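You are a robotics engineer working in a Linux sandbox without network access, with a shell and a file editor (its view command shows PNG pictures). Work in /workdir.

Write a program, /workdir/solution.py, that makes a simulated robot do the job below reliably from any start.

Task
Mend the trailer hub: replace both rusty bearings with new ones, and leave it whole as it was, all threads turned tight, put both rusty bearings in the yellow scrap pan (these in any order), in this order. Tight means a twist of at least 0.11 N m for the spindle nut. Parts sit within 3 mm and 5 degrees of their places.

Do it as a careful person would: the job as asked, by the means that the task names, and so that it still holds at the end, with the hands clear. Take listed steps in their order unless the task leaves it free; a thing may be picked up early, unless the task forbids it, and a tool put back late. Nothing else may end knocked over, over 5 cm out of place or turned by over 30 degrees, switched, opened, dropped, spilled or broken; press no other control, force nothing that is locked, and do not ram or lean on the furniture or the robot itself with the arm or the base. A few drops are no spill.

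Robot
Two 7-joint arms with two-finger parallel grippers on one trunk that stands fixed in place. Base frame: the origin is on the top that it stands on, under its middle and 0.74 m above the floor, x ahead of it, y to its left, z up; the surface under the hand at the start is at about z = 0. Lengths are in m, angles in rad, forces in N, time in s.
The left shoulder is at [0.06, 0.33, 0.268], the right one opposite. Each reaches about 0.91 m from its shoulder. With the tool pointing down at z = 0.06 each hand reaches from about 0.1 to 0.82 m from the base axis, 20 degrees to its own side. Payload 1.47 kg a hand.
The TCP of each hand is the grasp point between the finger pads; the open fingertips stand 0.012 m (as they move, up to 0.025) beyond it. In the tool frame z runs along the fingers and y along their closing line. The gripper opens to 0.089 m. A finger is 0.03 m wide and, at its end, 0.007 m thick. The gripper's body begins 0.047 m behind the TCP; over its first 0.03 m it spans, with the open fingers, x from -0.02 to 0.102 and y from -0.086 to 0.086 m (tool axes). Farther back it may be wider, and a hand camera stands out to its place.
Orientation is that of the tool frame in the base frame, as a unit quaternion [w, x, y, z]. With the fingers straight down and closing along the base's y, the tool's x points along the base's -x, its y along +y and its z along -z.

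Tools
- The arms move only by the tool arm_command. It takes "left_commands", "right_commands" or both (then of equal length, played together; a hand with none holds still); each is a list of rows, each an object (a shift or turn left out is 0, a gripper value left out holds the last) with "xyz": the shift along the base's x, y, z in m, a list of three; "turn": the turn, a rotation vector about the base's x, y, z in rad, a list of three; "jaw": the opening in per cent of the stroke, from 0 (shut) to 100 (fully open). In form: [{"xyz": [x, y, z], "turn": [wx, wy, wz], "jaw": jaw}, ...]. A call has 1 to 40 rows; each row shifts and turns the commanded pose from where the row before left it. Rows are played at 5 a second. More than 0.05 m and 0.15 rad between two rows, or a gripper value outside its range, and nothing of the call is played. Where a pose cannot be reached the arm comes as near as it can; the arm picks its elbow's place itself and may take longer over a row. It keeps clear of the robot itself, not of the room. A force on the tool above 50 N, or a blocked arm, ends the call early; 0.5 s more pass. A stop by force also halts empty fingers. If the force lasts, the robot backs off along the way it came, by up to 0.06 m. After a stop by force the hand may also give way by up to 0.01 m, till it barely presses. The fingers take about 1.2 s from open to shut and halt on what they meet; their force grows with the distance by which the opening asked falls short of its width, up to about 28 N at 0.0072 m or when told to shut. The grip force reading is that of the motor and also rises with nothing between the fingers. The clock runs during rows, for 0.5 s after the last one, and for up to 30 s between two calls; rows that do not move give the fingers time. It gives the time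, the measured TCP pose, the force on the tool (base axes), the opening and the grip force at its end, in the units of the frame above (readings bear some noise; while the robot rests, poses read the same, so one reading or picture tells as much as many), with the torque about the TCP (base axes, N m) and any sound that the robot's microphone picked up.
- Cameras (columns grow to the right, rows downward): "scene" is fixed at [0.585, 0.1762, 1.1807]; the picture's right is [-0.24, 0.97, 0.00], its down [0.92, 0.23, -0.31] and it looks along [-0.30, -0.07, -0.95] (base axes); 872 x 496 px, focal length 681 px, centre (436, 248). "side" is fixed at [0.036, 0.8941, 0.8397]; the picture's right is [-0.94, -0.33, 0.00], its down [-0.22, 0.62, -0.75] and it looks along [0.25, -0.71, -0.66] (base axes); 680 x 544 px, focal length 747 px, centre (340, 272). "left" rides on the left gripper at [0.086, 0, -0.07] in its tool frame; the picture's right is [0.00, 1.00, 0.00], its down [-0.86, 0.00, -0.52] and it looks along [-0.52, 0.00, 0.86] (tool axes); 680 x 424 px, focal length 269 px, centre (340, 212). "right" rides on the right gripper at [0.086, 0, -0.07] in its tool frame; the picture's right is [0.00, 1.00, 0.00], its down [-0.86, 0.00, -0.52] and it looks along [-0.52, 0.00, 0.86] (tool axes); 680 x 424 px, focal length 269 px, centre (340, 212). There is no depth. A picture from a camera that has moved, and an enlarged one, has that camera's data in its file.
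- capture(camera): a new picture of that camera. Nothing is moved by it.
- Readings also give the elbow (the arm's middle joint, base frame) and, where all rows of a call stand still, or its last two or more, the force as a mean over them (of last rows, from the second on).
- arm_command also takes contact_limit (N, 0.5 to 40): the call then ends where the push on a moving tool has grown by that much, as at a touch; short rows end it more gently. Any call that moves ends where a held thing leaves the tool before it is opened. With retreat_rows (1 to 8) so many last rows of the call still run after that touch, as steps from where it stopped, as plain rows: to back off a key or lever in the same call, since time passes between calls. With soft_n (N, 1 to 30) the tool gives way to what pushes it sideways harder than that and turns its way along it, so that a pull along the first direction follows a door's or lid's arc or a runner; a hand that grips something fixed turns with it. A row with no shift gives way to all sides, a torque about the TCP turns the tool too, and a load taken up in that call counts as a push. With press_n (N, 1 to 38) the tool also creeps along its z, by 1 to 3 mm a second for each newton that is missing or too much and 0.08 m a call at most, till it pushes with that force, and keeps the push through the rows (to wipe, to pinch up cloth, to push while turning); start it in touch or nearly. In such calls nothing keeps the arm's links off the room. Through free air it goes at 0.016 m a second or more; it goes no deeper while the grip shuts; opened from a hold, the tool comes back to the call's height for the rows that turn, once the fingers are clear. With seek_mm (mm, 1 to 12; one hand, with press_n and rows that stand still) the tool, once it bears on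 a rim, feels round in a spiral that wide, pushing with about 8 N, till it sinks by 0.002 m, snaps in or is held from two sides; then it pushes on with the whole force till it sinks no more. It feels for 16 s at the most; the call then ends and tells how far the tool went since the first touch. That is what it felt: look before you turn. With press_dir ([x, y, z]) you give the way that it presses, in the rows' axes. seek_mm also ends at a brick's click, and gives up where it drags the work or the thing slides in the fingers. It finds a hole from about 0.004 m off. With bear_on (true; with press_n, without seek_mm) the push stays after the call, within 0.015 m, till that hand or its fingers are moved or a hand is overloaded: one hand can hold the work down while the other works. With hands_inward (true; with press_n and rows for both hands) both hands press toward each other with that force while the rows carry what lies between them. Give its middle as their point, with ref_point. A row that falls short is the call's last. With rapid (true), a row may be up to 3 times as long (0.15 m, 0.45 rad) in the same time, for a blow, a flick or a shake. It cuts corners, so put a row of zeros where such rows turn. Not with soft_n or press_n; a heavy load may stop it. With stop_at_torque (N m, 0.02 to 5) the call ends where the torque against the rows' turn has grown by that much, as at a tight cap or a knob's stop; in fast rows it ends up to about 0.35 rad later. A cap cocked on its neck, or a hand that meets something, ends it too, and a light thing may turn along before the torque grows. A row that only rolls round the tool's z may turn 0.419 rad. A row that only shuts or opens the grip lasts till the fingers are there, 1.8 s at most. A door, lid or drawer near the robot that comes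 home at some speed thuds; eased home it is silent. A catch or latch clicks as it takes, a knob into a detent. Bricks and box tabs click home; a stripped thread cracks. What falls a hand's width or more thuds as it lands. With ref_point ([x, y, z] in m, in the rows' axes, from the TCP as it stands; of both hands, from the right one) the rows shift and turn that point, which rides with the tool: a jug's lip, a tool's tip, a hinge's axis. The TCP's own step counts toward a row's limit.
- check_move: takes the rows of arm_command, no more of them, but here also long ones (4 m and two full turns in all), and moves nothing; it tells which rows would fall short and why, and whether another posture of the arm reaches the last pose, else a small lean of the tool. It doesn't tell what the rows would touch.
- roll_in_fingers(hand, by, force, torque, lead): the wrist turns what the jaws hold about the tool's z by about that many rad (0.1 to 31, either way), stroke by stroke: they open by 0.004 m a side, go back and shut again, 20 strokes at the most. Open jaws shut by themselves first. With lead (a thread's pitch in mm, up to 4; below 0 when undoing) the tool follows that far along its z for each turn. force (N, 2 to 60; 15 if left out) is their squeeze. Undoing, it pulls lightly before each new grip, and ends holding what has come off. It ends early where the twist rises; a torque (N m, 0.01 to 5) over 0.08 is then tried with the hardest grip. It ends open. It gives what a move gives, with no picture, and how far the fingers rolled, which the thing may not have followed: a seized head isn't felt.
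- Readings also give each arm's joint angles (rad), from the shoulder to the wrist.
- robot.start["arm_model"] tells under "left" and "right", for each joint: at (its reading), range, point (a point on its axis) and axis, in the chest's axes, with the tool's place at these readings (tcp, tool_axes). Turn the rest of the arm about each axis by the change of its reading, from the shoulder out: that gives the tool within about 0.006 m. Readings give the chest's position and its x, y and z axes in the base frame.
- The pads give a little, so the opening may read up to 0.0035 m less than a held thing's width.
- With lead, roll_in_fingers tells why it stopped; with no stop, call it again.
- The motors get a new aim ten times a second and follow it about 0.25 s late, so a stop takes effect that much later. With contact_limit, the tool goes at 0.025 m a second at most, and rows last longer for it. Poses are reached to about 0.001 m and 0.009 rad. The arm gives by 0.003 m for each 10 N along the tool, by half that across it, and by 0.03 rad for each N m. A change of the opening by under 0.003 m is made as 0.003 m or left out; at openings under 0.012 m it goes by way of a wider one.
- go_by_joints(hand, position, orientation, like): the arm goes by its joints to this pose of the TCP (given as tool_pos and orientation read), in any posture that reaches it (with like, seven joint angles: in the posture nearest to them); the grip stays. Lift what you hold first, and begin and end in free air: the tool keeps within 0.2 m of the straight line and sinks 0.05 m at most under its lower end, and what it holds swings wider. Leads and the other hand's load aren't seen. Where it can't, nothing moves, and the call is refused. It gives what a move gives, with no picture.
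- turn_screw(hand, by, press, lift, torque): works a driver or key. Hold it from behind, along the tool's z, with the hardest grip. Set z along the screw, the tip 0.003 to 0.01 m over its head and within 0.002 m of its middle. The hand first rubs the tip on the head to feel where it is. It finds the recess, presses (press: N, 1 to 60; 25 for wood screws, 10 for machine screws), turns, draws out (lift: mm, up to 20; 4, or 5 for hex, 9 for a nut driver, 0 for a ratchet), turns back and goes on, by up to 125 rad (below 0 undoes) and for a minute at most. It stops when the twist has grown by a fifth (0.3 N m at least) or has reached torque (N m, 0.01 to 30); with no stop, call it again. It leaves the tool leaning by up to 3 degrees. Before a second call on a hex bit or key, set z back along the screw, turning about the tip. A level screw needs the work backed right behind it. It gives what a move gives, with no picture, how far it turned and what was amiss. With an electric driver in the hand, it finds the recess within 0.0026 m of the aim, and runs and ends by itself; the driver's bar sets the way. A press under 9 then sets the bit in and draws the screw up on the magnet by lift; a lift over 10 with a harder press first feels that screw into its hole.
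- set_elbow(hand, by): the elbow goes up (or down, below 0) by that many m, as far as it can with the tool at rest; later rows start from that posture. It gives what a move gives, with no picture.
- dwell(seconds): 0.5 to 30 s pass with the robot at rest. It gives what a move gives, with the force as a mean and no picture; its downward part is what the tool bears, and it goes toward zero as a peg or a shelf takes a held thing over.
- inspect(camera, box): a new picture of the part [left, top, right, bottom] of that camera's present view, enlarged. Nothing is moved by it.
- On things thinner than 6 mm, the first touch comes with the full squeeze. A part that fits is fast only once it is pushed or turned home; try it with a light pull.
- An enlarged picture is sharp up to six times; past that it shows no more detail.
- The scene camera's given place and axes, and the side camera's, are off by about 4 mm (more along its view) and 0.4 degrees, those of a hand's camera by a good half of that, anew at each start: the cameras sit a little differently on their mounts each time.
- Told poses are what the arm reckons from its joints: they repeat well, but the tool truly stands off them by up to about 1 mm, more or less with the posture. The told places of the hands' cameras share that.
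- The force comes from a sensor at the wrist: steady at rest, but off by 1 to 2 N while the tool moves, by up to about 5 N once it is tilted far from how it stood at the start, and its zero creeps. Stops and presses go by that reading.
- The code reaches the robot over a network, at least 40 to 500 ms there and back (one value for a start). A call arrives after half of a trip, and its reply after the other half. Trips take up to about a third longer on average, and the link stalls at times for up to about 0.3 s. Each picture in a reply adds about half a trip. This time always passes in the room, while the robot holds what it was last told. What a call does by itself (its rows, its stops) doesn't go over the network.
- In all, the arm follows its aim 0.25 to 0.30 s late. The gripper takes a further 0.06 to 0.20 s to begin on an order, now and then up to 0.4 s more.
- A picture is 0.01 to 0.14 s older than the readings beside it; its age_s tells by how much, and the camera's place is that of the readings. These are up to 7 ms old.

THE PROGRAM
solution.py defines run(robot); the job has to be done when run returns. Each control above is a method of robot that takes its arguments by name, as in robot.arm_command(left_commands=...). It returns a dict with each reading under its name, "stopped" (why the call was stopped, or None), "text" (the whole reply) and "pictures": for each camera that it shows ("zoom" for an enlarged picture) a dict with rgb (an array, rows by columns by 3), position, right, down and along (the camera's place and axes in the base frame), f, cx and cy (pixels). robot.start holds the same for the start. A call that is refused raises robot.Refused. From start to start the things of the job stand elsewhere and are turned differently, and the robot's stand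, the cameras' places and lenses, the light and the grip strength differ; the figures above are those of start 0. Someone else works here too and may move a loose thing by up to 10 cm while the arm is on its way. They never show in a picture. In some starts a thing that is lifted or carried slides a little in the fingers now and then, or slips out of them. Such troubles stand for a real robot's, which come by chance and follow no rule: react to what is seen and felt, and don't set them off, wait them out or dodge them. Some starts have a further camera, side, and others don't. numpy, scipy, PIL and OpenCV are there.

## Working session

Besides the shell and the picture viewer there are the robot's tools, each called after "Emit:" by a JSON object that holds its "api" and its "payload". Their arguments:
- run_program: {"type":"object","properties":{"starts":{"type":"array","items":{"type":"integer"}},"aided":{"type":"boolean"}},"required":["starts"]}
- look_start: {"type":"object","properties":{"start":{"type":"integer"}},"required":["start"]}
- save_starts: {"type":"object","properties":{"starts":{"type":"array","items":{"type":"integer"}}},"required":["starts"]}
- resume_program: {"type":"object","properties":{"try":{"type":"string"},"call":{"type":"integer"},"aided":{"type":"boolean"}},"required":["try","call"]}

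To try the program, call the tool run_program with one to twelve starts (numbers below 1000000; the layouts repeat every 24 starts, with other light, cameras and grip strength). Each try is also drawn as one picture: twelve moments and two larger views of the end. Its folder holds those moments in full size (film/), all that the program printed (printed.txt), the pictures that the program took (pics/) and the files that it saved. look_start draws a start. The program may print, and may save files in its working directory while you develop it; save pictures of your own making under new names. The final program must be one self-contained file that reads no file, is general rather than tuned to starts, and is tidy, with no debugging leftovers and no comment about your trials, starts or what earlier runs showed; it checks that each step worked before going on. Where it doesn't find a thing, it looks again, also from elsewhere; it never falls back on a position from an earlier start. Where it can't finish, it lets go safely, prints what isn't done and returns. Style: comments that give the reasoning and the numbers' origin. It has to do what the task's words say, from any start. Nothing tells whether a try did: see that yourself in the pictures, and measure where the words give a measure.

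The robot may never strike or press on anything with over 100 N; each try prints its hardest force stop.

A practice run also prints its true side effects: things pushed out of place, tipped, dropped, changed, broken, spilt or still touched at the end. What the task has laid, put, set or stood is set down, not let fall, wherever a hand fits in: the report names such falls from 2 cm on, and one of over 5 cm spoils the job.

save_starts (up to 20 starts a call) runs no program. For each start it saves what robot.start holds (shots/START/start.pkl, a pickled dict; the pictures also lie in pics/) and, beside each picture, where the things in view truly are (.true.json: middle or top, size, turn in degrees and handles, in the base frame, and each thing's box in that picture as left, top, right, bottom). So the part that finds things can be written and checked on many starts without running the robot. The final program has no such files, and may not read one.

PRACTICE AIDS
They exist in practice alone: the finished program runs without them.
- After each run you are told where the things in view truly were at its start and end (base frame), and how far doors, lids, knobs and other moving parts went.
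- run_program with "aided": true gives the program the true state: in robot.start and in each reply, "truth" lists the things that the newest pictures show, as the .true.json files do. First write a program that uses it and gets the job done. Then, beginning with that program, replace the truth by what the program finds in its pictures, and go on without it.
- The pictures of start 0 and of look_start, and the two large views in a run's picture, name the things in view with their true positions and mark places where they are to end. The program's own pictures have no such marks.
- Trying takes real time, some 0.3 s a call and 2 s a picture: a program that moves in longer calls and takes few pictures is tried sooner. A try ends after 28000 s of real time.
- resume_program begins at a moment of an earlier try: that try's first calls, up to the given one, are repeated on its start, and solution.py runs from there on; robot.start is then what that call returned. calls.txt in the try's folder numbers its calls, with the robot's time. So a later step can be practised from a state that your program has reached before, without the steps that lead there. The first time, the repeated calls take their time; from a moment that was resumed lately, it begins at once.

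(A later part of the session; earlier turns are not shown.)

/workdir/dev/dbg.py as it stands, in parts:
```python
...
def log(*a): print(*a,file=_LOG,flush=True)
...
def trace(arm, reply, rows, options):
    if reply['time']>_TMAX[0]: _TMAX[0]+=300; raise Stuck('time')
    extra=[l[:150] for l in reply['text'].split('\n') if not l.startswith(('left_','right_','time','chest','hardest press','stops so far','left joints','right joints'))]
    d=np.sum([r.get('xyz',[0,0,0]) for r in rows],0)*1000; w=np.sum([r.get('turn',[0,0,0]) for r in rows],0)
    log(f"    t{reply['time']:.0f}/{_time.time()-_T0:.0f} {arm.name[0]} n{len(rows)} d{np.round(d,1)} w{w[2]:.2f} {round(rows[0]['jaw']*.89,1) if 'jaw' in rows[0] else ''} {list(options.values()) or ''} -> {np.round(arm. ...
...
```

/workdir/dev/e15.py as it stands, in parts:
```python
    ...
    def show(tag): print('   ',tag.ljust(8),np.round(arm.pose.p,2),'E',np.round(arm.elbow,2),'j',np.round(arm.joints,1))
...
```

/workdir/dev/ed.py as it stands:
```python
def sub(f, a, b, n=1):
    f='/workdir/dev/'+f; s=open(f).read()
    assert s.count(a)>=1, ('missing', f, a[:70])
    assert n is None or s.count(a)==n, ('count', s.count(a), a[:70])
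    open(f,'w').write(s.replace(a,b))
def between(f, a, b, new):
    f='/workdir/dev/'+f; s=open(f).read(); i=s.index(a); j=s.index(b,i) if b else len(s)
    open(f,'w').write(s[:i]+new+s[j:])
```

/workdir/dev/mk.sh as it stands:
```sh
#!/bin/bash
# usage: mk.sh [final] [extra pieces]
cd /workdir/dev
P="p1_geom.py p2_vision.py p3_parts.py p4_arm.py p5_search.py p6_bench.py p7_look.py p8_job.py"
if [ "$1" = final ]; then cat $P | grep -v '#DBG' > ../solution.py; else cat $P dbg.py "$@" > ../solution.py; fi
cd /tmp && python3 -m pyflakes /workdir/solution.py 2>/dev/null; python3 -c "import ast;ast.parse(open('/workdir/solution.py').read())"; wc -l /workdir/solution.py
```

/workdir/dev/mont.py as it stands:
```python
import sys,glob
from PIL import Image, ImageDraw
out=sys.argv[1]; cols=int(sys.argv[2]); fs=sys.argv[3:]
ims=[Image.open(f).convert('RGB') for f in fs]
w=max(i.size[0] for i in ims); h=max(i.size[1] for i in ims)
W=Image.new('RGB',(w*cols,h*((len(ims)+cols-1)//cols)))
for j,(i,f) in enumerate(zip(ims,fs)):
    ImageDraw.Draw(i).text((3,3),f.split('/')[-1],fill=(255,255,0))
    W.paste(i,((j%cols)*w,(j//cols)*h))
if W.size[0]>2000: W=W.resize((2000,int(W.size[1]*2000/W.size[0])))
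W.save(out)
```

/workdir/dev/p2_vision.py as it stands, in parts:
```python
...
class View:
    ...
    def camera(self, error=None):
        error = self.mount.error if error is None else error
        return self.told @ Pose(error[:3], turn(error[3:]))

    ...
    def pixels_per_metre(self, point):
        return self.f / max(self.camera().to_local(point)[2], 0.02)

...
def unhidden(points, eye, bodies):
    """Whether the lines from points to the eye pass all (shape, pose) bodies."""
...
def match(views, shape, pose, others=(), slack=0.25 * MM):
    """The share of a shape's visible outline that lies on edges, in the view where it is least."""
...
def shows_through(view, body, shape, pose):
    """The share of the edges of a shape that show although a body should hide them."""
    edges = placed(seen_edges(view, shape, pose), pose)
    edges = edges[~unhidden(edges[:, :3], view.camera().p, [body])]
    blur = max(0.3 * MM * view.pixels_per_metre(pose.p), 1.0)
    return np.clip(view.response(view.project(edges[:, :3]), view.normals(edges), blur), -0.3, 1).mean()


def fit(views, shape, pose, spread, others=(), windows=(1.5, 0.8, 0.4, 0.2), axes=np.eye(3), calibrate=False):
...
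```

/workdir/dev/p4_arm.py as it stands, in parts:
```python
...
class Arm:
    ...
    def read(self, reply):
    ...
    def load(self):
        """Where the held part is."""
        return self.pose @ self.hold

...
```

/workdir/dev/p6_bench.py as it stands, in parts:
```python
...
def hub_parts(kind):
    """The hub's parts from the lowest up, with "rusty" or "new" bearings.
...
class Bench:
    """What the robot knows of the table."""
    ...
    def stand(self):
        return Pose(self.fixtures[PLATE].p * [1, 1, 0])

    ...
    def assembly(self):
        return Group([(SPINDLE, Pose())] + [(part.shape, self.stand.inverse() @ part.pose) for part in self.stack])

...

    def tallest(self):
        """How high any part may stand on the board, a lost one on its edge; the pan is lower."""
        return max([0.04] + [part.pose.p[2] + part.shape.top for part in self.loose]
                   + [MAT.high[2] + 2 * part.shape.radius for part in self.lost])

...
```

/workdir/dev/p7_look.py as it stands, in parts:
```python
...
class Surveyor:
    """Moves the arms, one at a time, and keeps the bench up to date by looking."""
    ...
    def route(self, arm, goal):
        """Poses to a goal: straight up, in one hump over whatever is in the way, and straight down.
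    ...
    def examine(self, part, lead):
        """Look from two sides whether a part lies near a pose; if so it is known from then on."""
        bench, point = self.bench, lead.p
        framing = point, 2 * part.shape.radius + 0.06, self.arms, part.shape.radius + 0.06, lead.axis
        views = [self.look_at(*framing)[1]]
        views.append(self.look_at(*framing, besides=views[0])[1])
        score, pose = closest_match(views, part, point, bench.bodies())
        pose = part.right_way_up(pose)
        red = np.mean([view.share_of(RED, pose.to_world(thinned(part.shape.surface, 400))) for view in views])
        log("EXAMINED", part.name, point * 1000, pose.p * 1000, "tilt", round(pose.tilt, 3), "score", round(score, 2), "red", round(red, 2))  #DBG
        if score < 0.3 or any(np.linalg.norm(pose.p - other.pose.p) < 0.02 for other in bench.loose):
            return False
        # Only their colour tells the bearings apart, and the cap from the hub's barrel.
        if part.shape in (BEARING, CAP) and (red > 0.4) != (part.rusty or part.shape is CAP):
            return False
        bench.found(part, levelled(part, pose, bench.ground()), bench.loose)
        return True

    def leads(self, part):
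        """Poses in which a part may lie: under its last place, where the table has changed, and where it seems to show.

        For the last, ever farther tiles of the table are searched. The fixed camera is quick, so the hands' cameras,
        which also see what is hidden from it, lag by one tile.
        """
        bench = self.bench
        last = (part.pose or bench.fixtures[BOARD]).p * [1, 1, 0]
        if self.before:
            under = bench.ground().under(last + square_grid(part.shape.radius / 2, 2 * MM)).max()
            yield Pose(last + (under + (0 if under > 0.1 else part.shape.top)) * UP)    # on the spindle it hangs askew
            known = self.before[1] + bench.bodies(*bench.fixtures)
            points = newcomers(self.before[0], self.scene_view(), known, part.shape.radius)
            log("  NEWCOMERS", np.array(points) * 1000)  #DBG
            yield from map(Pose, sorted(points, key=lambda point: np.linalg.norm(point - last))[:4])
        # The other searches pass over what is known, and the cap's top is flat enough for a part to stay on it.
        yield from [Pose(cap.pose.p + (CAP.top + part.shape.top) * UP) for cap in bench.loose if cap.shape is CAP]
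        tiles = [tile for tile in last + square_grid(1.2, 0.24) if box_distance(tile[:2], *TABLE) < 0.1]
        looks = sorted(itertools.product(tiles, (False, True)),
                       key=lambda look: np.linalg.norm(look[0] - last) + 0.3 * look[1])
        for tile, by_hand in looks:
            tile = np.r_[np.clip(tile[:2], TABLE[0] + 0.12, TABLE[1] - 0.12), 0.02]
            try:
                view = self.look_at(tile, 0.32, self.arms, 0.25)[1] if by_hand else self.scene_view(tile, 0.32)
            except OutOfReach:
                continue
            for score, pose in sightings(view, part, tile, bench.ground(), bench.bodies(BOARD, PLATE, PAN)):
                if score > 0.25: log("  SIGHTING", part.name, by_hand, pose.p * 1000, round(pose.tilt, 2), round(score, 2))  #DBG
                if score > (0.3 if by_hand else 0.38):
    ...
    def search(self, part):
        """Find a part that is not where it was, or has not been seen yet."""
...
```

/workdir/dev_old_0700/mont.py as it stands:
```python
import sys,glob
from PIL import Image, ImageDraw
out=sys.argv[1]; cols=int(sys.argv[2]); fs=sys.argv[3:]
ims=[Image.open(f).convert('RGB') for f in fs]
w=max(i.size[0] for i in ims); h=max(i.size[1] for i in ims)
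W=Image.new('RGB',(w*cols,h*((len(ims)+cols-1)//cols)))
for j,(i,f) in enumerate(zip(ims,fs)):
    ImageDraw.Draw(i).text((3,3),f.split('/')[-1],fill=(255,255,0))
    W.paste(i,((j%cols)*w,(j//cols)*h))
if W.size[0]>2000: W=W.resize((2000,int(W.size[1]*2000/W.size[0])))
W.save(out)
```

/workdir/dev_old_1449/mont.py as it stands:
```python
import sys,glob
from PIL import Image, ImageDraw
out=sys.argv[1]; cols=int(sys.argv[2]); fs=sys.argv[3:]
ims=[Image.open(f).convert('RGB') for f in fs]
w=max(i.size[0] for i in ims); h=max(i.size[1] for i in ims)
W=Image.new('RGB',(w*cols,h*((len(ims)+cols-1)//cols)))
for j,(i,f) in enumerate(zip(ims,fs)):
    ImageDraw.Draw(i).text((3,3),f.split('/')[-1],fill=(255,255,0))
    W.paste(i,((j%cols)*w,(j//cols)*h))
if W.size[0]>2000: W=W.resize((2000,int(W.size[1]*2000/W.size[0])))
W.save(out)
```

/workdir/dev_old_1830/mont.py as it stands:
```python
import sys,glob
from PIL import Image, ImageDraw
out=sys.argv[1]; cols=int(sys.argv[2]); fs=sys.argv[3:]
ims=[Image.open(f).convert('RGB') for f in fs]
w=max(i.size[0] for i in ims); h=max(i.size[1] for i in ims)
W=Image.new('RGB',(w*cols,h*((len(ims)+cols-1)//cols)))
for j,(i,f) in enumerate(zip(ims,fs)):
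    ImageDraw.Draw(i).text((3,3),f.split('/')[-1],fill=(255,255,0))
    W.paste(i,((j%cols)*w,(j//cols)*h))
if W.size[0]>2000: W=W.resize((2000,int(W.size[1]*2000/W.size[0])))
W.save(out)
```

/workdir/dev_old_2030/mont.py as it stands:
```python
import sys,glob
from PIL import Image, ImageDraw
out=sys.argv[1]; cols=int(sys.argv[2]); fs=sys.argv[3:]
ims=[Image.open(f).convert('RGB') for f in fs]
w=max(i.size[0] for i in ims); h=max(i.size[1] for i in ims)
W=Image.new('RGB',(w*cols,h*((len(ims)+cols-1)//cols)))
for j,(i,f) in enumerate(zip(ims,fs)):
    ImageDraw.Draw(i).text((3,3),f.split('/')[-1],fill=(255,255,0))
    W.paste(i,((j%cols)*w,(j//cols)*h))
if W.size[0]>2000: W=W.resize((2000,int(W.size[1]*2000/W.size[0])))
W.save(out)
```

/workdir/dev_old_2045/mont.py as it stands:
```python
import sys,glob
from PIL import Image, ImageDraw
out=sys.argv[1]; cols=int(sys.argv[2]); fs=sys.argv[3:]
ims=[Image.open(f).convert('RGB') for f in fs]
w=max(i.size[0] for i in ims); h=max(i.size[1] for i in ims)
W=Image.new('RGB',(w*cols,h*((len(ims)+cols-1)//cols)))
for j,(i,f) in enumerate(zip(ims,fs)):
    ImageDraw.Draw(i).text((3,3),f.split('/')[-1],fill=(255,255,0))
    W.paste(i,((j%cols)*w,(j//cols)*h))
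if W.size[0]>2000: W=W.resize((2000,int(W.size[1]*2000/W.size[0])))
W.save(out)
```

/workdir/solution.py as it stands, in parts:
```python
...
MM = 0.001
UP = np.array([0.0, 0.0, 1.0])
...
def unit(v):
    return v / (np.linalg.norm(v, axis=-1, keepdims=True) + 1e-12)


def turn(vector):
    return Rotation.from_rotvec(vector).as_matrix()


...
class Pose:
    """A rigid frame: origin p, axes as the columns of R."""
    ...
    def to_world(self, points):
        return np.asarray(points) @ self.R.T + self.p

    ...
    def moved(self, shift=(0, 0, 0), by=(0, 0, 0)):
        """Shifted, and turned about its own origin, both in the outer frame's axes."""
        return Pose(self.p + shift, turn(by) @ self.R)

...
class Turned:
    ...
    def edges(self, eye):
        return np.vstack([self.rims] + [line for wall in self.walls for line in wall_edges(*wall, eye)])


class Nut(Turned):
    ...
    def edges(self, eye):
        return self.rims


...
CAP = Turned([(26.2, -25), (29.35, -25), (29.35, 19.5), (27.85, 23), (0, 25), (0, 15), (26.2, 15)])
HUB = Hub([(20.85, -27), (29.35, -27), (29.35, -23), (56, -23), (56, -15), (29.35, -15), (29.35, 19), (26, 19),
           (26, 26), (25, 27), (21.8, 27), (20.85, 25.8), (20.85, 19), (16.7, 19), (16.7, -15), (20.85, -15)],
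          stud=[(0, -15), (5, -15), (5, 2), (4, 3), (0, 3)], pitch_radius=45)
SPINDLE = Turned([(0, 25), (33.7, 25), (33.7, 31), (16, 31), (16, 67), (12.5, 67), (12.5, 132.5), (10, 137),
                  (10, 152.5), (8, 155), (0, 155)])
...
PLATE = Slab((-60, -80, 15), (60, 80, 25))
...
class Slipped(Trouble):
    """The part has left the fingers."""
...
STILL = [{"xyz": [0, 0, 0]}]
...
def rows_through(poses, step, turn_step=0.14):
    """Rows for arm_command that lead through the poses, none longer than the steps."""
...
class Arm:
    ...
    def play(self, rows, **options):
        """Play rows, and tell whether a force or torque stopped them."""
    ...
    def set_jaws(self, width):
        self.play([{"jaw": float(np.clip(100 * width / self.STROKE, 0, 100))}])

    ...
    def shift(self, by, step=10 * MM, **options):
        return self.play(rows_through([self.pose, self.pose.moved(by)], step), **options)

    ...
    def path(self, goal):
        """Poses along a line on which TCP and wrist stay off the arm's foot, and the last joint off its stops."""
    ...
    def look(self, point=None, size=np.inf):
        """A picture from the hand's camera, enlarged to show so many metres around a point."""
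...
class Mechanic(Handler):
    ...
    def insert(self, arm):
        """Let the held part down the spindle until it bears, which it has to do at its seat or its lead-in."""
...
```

```bash
cd /workdir; head -3 runs/043_start210/calls.txt | cut -c1-200; grep -n "left the tool" runs/043_start210/calls.txt | head -3 | cut -c1-200; python3 - <<'EOF'
import os,json
d='/workdir/runs/043_start210/pics/'
fs=sorted([f for f in os.listdir(d) if f.endswith('png')],key=lambda f:int(f.split('_')[0]))
for f in fs[28:62]:
    j=json.load(open(d+f[:-4]+'.json')); print(f,[round(x,3) for x in j['position']],round(j['f']), end=' | ')
EOF
```

```text
1 0.1 s capture
2 0.2 s capture
3 7.0 s arm_command
126_zoom.png [0.426, 0.118, 0.177] 777 | 131_zoom.png [0.324, 0.36, 0.273] 736 | 201_zoom.png [0.32, 0.325, 0.247] 745 | 229_zoom.png [0.307, 0.401, 0.247] 745 | 249_zoom.png [0.4, 0.134, 0.147] 1001 | 252_zoom.png [0.323, 0.359, 0.269] 718 | 271_zoom.png [0.195, 0.505, 1.284] 3362 | 272_zoom.png [0.195, 0.505, 1.284] 3507 | 273_zoom.png [0.195, 0.505, 1.284] 3229 | 274_zoom.png [0.195, 0.505, 1.284] 3198 | 277_zoom.png [0.321, 0.361, 0.276] 742 | 282_zoom.png [0.308, 0.203, 0.203] 761 | 285_zoom.png [0.382, 0.311, 0.26] 974 | 287_scene.png [0.195, 0.505, 1.284] 658 | 291_zoom.png [0.339, 0.165, 0.14] 766 | 295_zoom.png [0.231, 0.102, 0.14] 766 | 300_zoom.png [0.318, 0.507, 0.171] 763 | 304_zoom.png [0.274, 0.346, 0.196] 859 | 308_zoom.png [-0.057, 0.09, 0.14] 761 | 312_zoom.png [0.208, 0.063, 0.149] 976 | 319_zoom.png [0.519, 0.558, 0.293] 1205 | 330_zoom.png [0.353, 0.531, 0.235] 1221 | 334_zoom.png [0.415, 0.076, 0.216] 760 | 337_zoom.png [0.298, 0.042, 0.216] 763 | 340_zoom.png [0.195, 0.505, 1.284] 1944 | 341_zoom.png [0.195, 0.505, 1.284] 1822 | 342_zoom.png [0.195, 0.505, 1.284] 1944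 | 343_zoom.png [0.195, 0.505, 1.284] 2077 | 344_zoom.png [0.195, 0.505, 1.284] 1950 | 348_zoom.png [0.397, 0.222, 0.299] 423 | 352_zoom.png [0.271, 0.123, 0.148] 763 | 356_zoom.png [0.117, 0.075, 0.158] 974 | 359_zoom.png [0.195, 0.505, 1.284] 1820 | 360_zoom.png [0.195, 0.505, 1.284] 1832 | 
```

```bash
cd /workdir/runs/043_start210/pics; python3 /workdir/dev/mont.py /tmp/m.png 2 252_zoom.png 277_zoom.png 282_zoom.png 285_zoom.png 300_zoom.png 304_zoom.png; sed -n 250,290p ../calls.txt | tr '\n' ';'
```

```text
250 533.2 s capture;251 533.5 s check_move;252 540.2 s arm_command;253 542.7 s arm_command;254 542.8 s inspect;255 543.0 s check_move;256 546.3 s arm_command;257 548.5 s arm_command;258 548.6 s inspect;259 553.4 s check_move;260 559.2 s arm_command;261 562.3 s arm_command;262 562.3 s inspect;263 562.6 s check_move;264 568.5 s arm_command;265 570.0 s arm_command;266 570.0 s inspect;267 574.6 s check_move;268 581.7 s arm_command;269 583.9 s arm_command;270 584.0 s inspect;271 584.3 s check_move;272 589.4 s arm_command;273 591.0 s arm_command;274 591.1 s inspect;275 596.8 s check_move;276 598.2 s set_elbow;277 606.6 s arm_command;278 608.1 s set_elbow;279 611.4 s arm_command;280 611.5 s inspect;281 612.6 s set_elbow;282 616.8 s arm_command;283 617.7 s set_elbow;284 622.0 s arm_command;285 626.0 s go_by_joints;286 630.3 s arm_command;287 630.6 s check_move;288 637.2 s arm_command;289 638.9 s arm_command;290 639.0 s inspect;
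```

View /tmp/m.png

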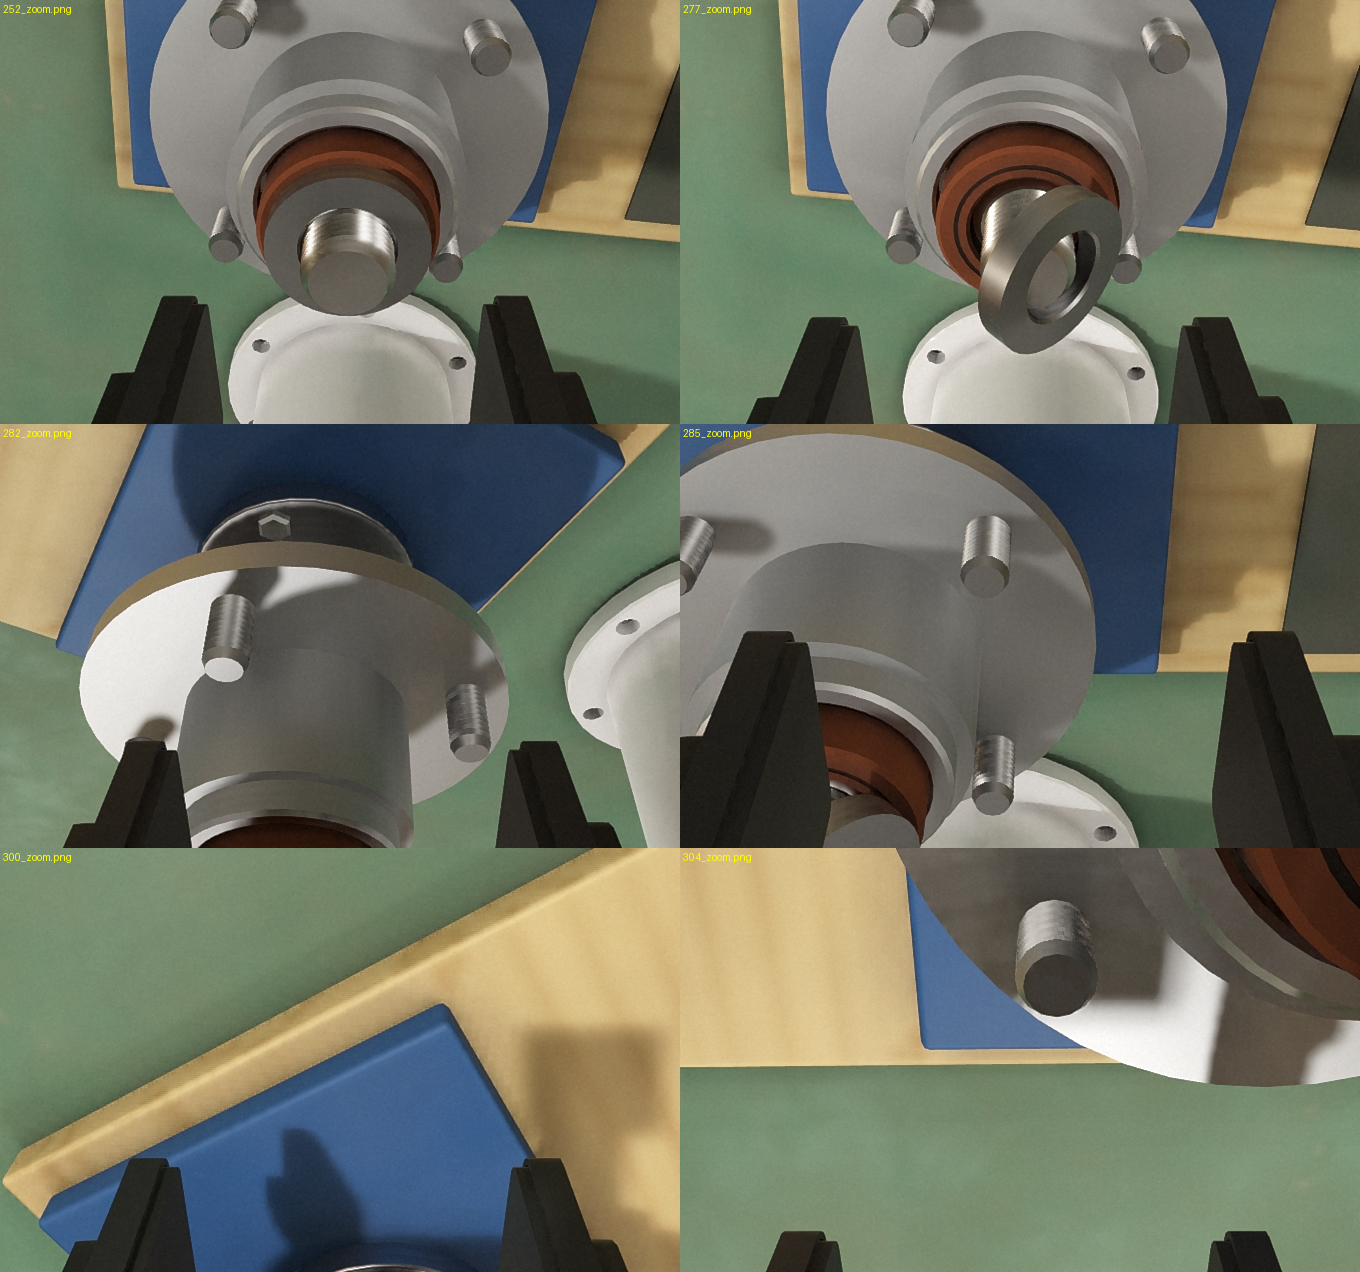

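```bash
cd /workdir; cat > /tmp/t43.py <<'EOF'
import re,glob,numpy as np
for f in sorted(glob.glob('/workdir/runs/0[34]*/trace.txt')):
    L=open(f).read().split('\n'); stand=None; last=None; step=''
    for i,l in enumerate(L):
        m=re.match(r'STAND \[(.*?)\]',l)
        if m: stand=np.array([float(x) for x in m[1].split()])
        if l.startswith('STEP'): step=l[5:12]
        m=re.match(r'    t\d+/\d+ \w n(\d+) d\[(.*?)\].*?-> \[(.*?)\]',l)
        if m: last=(np.array([float(x) for x in m[3].split()]),np.array([float(x) for x in m[2].split()]))
        m=re.match(r'TROUBLE the (.*) left the fingers',l)
        if m:
            T=[x for x in L[i+1:i+6] if 'TRUTH' in x and m[1].split()[-1] in x]
            t=''
            if T:
                mm=re.search(r'\(([^)]*)\) (\S+) (\S+)',T[0]); p=np.array([float(x) for x in mm[1].split(',')])*1000
                t='-> r%3.0f z%3.0f tilt %s off %.0f'%(np.linalg.norm(p[:2]-stand),p[2],mm[3],np.linalg.norm(p[:2]-last[0][:2]))
            print(f[14:-10][:12].replace('start',''),step,m[1][:14],'r%3.0f z%3.0f'%(np.linalg.norm(last[0][:2]-stand),last[0][2]),t)
EOF
python3 /tmp/t43.py > /tmp/slips.txt; wc -l /tmp/slips.txt; awk '{for(i=1;i<=NF;i++) if($i=="->"){print; break}}' /tmp/slips.txt | sed 's/r  */r/g; s/z  */z/g' | awk '{for(i=1;i<=NF;i++) if($i=="->"){r=substr($(i+1),2)+0; if(r<100) print}}' | head -60; echo; awk '{print $NF}' /tmp/slips.txt | grep -E '^[0-9]+$' | sort -n | tr '\n' ' '; grep -vc -- "->" /tmp/slips.txt
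```

```text
63 /tmp/slips.txt
032_65 taking  spacerr68 z142 -> r54 z44 tilt 0 off 13
033_62 taking  washerr78 z186 -> r98 z24 tilt 21 off 23
034_81 taking  hub body r1 z144 -> r1 z102 tilt 0 off 1
035_89 taking  hub body r1 z153 -> r1 z100 tilt 0 off 0
035_90 taking  washerr39 z201 -> r1 z140 tilt 0 off 38
037_98 taking  spindle nut r37 z202 -> r1 z159 tilt 0 off 39
040_113 fitting spacerr49 z202 -> r55 z44 tilt 0 off 6
040_114 taking  rusty innerbe r9 z144 -> r1 z76 tilt 0 off 9
040_121 taking  rusty innerbe r9 z151 -> r0 z76 tilt 0 off 9
041_124 taking  rusty outerbe r96 z169 -> r97 z36 tilt 90 off 1
042_139 taking  spindle nut r55 z131 -> r49 z38 tilt 14 off 6

0 1 1 1 1 1 1 2 2 2 2 2 2 4 6 6 6 7 7 8 8 9 9 10 11 11 12 12 13 15 15 17 18 19 20 21 22 23 25 27 27 32 33 33 33 33 36 36 37 37 38 38 39 41 42 43 47 48 50 59 85 100 1
```

```bash
cd /workdir; cat > /tmp/e5.py <<'EOF'
import sys; sys.path.insert(0,'/workdir/dev')
from ed import *
sub('p7_look.py','''            yield from map(Pose, sorted(points, key=lambda point: np.linalg.norm(point - last))[:4])
        # The other searches pass over what is known, and the cap's top is flat enough for a part to stay on it.
        yield from [Pose(cap.pose.p + (CAP.top + part.shape.top) * UP) for cap in bench.loose if cap.shape is CAP]
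''','''            yield from map(Pose, sorted(points, key=distance)[:4])
            # The wide searches pass over what is known. The hand goes on by up to 0.1 m before a slip stops it.
            yield from (Pose(point) for point in sorted(bench.perches(part), key=distance) if distance(point) < 0.12)
''')
sub('p7_look.py','''        """Poses in which a part may lie: under its last place, where the table has changed, and where it seems to show.

        For the last, ever farther tiles of the table are searched. The fixed camera is quick, so the hands' cameras,
        which also see what is hidden from it, lag by one tile.
        """
        bench = self.bench
''','''        """Poses in which a part may lie, the likeliest first.

        It may be under its last place, where the table has changed, or on top of something near. After that, ever
        farther tiles of the table are searched. The fixed camera is quick, so the hands' cameras, which also see what
        is hidden from it, lag by one tile.
        """
        def distance(point):
            return np.linalg.norm((point - last)[:2])

        bench = self.bench
''')
sub('p7_look.py','''        looks = sorted(itertools.product(tiles, (False, True)),
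                       key=lambda look: np.linalg.norm(look[0] - last) + 0.3 * look[1])
''','''        looks = sorted(itertools.product(tiles, (False, True)), key=lambda look: distance(look[0]) + 0.3 * look[1])
''')
sub('p6_bench.py','''    def tallest(self):
''','''    def perches(self, part):
        """Where a falling part can stay on other things: on the spindle's tip, the cap's top and the hub's flange."""
        tops = {CAP: [CAP.top * UP], HUB: (HUB.seats @ turn(np.pi / 4 * UP)) + HUB.stud.foot * UP}
        return [self.stand.p + SPINDLE.top * UP] + [other.pose.to_world(point) + part.shape.top * UP
                                                    for other in self.stack + self.loose
                                                    for point in tops.get(other.shape, [])]

    def tallest(self):
''')
sub('p2_vision.py','''    edges = edges[~unhidden(edges[:, :3], view.camera().p, [body])]
    blur = max(0.3 * MM * view.pixels_per_metre(pose.p), 1.0)
''','''    edges = edges[~unhidden(edges[:, :3], view.camera().p, [body])]
    if len(edges) < 25:
        return 0.0
    blur = max(0.3 * MM * view.pixels_per_metre(pose.p), 1.0)
''')
sub('p7_look.py','''        log("EXAMINED", part.name, point * 1000, pose.p * 1000, "tilt", round(pose.tilt, 3), "score", round(score, 2), "red", round(red, 2))  #DBG
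        if score < 0.3 or any(np.linalg.norm(pose.p - other.pose.p) < 0.02 for other in bench.loose):
            return False
''','''        # The hub's many circles can pass for a ring, but a true one hides those behind it.
        through = np.mean([shows_through(view, (part.shape, pose), bench.assembly(), bench.stand) for view in views])
        log("EXAMINED", part.name, point * 1000, pose.p * 1000, "tilt", round(pose.tilt, 3), "score", round(score, 2), "red", round(red, 2), "through", round(through, 2))  #DBG
        if score < max(0.3, 2 * through) or any(np.linalg.norm(pose.p - other.pose.p) < 0.02 for other in bench.loose):
            return False
''')
EOF
python3 /tmp/e5.py
cat > dev/drop3.py <<'EOF'

_travel=Surveyor.travel; _DROPS=[0]; _RNG=[None]
def _travel2(self, arm, goal):
    if _RNG[0] is None: _RNG[0]=np.random.default_rng(int(self.scene.rgb.sum())%100000)
    rng=_RNG[0]; s=self.bench.stand.p if PLATE in self.bench.fixtures else np.zeros(3)
    if arm.held and _DROPS[0]<4 and np.linalg.norm(goal.p-arm.pose.p)>0.05 and rng.random()<0.3:
        part=arm.held
        leaving=np.linalg.norm((arm.load.p-s)[:2])<0.01; coming=np.linalg.norm(((goal@arm.hold).p-s)[:2])<0.01
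        if leaving or coming:
            way=unit((goal.p-arm.pose.p)*[1,1,0]); r=rng.choice([rng.uniform(1,7),rng.uniform(7,20),rng.uniform(20,55)])*MM
            poses=self.route(arm, goal)
            if leaving: arm.play(rows_through([arm.pose,poses[0],poses[0].moved(way*r)],15*MM)+STILL)
            else:
                _travel(self,arm,goal); arm.shift(-way*r)
            log("DROP", part.name, arm.load.p*1000, round(r*1000))
            arm.held=None
            with contextlib.suppress(Trouble):
                arm.set_jaws(part.opening); arm.shift(20*MM*UP); arm.shift(way*rng.uniform(0,45)*MM-20*MM*UP*0)
            arm.held=part; _DROPS[0]+=1
            raise Slipped("dropped on purpose")
    _travel(self, arm, goal)
Surveyor.travel=_travel2
EOF
dev/mk.sh drop3.py; python3 - <<'EOF'
import os; os.chdir('/tmp')
exec(open('/workdir/solution.py').read())
b=Bench(); b.fixtures[PLATE]=Pose([.24,.25,0]); P=hub_parts('rusty')
for p in P: p.pose=Pose([.24,.25,p.seat])
b.stack=P[:4]; P[6].pose=Pose([.3,0,.042]); b.loose=[P[6]]
print(np.array(b.perches(P[4])))
EOF
sed -n '/^def shows_through/,/^def fit/p' dev/p2_vision.py; grep -h "ON SPINDLE\|ABSENT" runs/04[12]*/trace.txt | sed 's/ \+/ /g' | awk '{n=NF; if($1=="ON"){print $3,$4,"S",$(n-2),$(n-1)}}' | sort | awk '$4>0.3 && $5>0.12' | head -20
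```

```text
2178 /workdir/solution.py
[[0.24  0.25  0.155]
 [0.195 0.25  0.088]
 [0.24  0.295 0.088]
 [0.24  0.205 0.088]
 [0.285 0.25  0.088]
 [0.3   0.    0.07 ]]
def shows_through(view, body, shape, pose):
    """The share of the edges of a shape that show although a body should hide them."""
    edges = placed(seen_edges(view, shape, pose), pose)
    edges = edges[~unhidden(edges[:, :3], view.camera().p, [body])]
    if len(edges) < 25:
        return 0.0
    blur = max(0.3 * MM * view.pixels_per_metre(pose.p), 1.0)
    return np.clip(view.response(view.project(edges[:, :3]), view.normals(edges), blur), -0.3, 1).mean()


def fit(views, shape, pose, spread, others=(), windows=(1.5, 0.8, 0.4, 0.2), axes=np.eye(3), calibrate=False):
new inner S 0.78 0.14
new inner S 0.8 0.17
new inner S 0.8 0.17
new inner S 0.8 0.19
new inner S 0.81 0.15
new inner S 0.81 0.15
new inner S 0.81 0.17
new inner S 0.82 0.15
new inner S 0.82 0.16
new inner S 0.82 0.17
new inner S 0.82 0.17
new inner S 0.82 0.17
new inner S 0.83 0.18
new inner S 0.84 0.13
new inner S 0.84 0.15
new inner S 0.85 0.16
new inner S 0.85 0.17
new inner S 0.85 0.18
new inner S 0.86 0.16
new inner S 0.86 0.16
```

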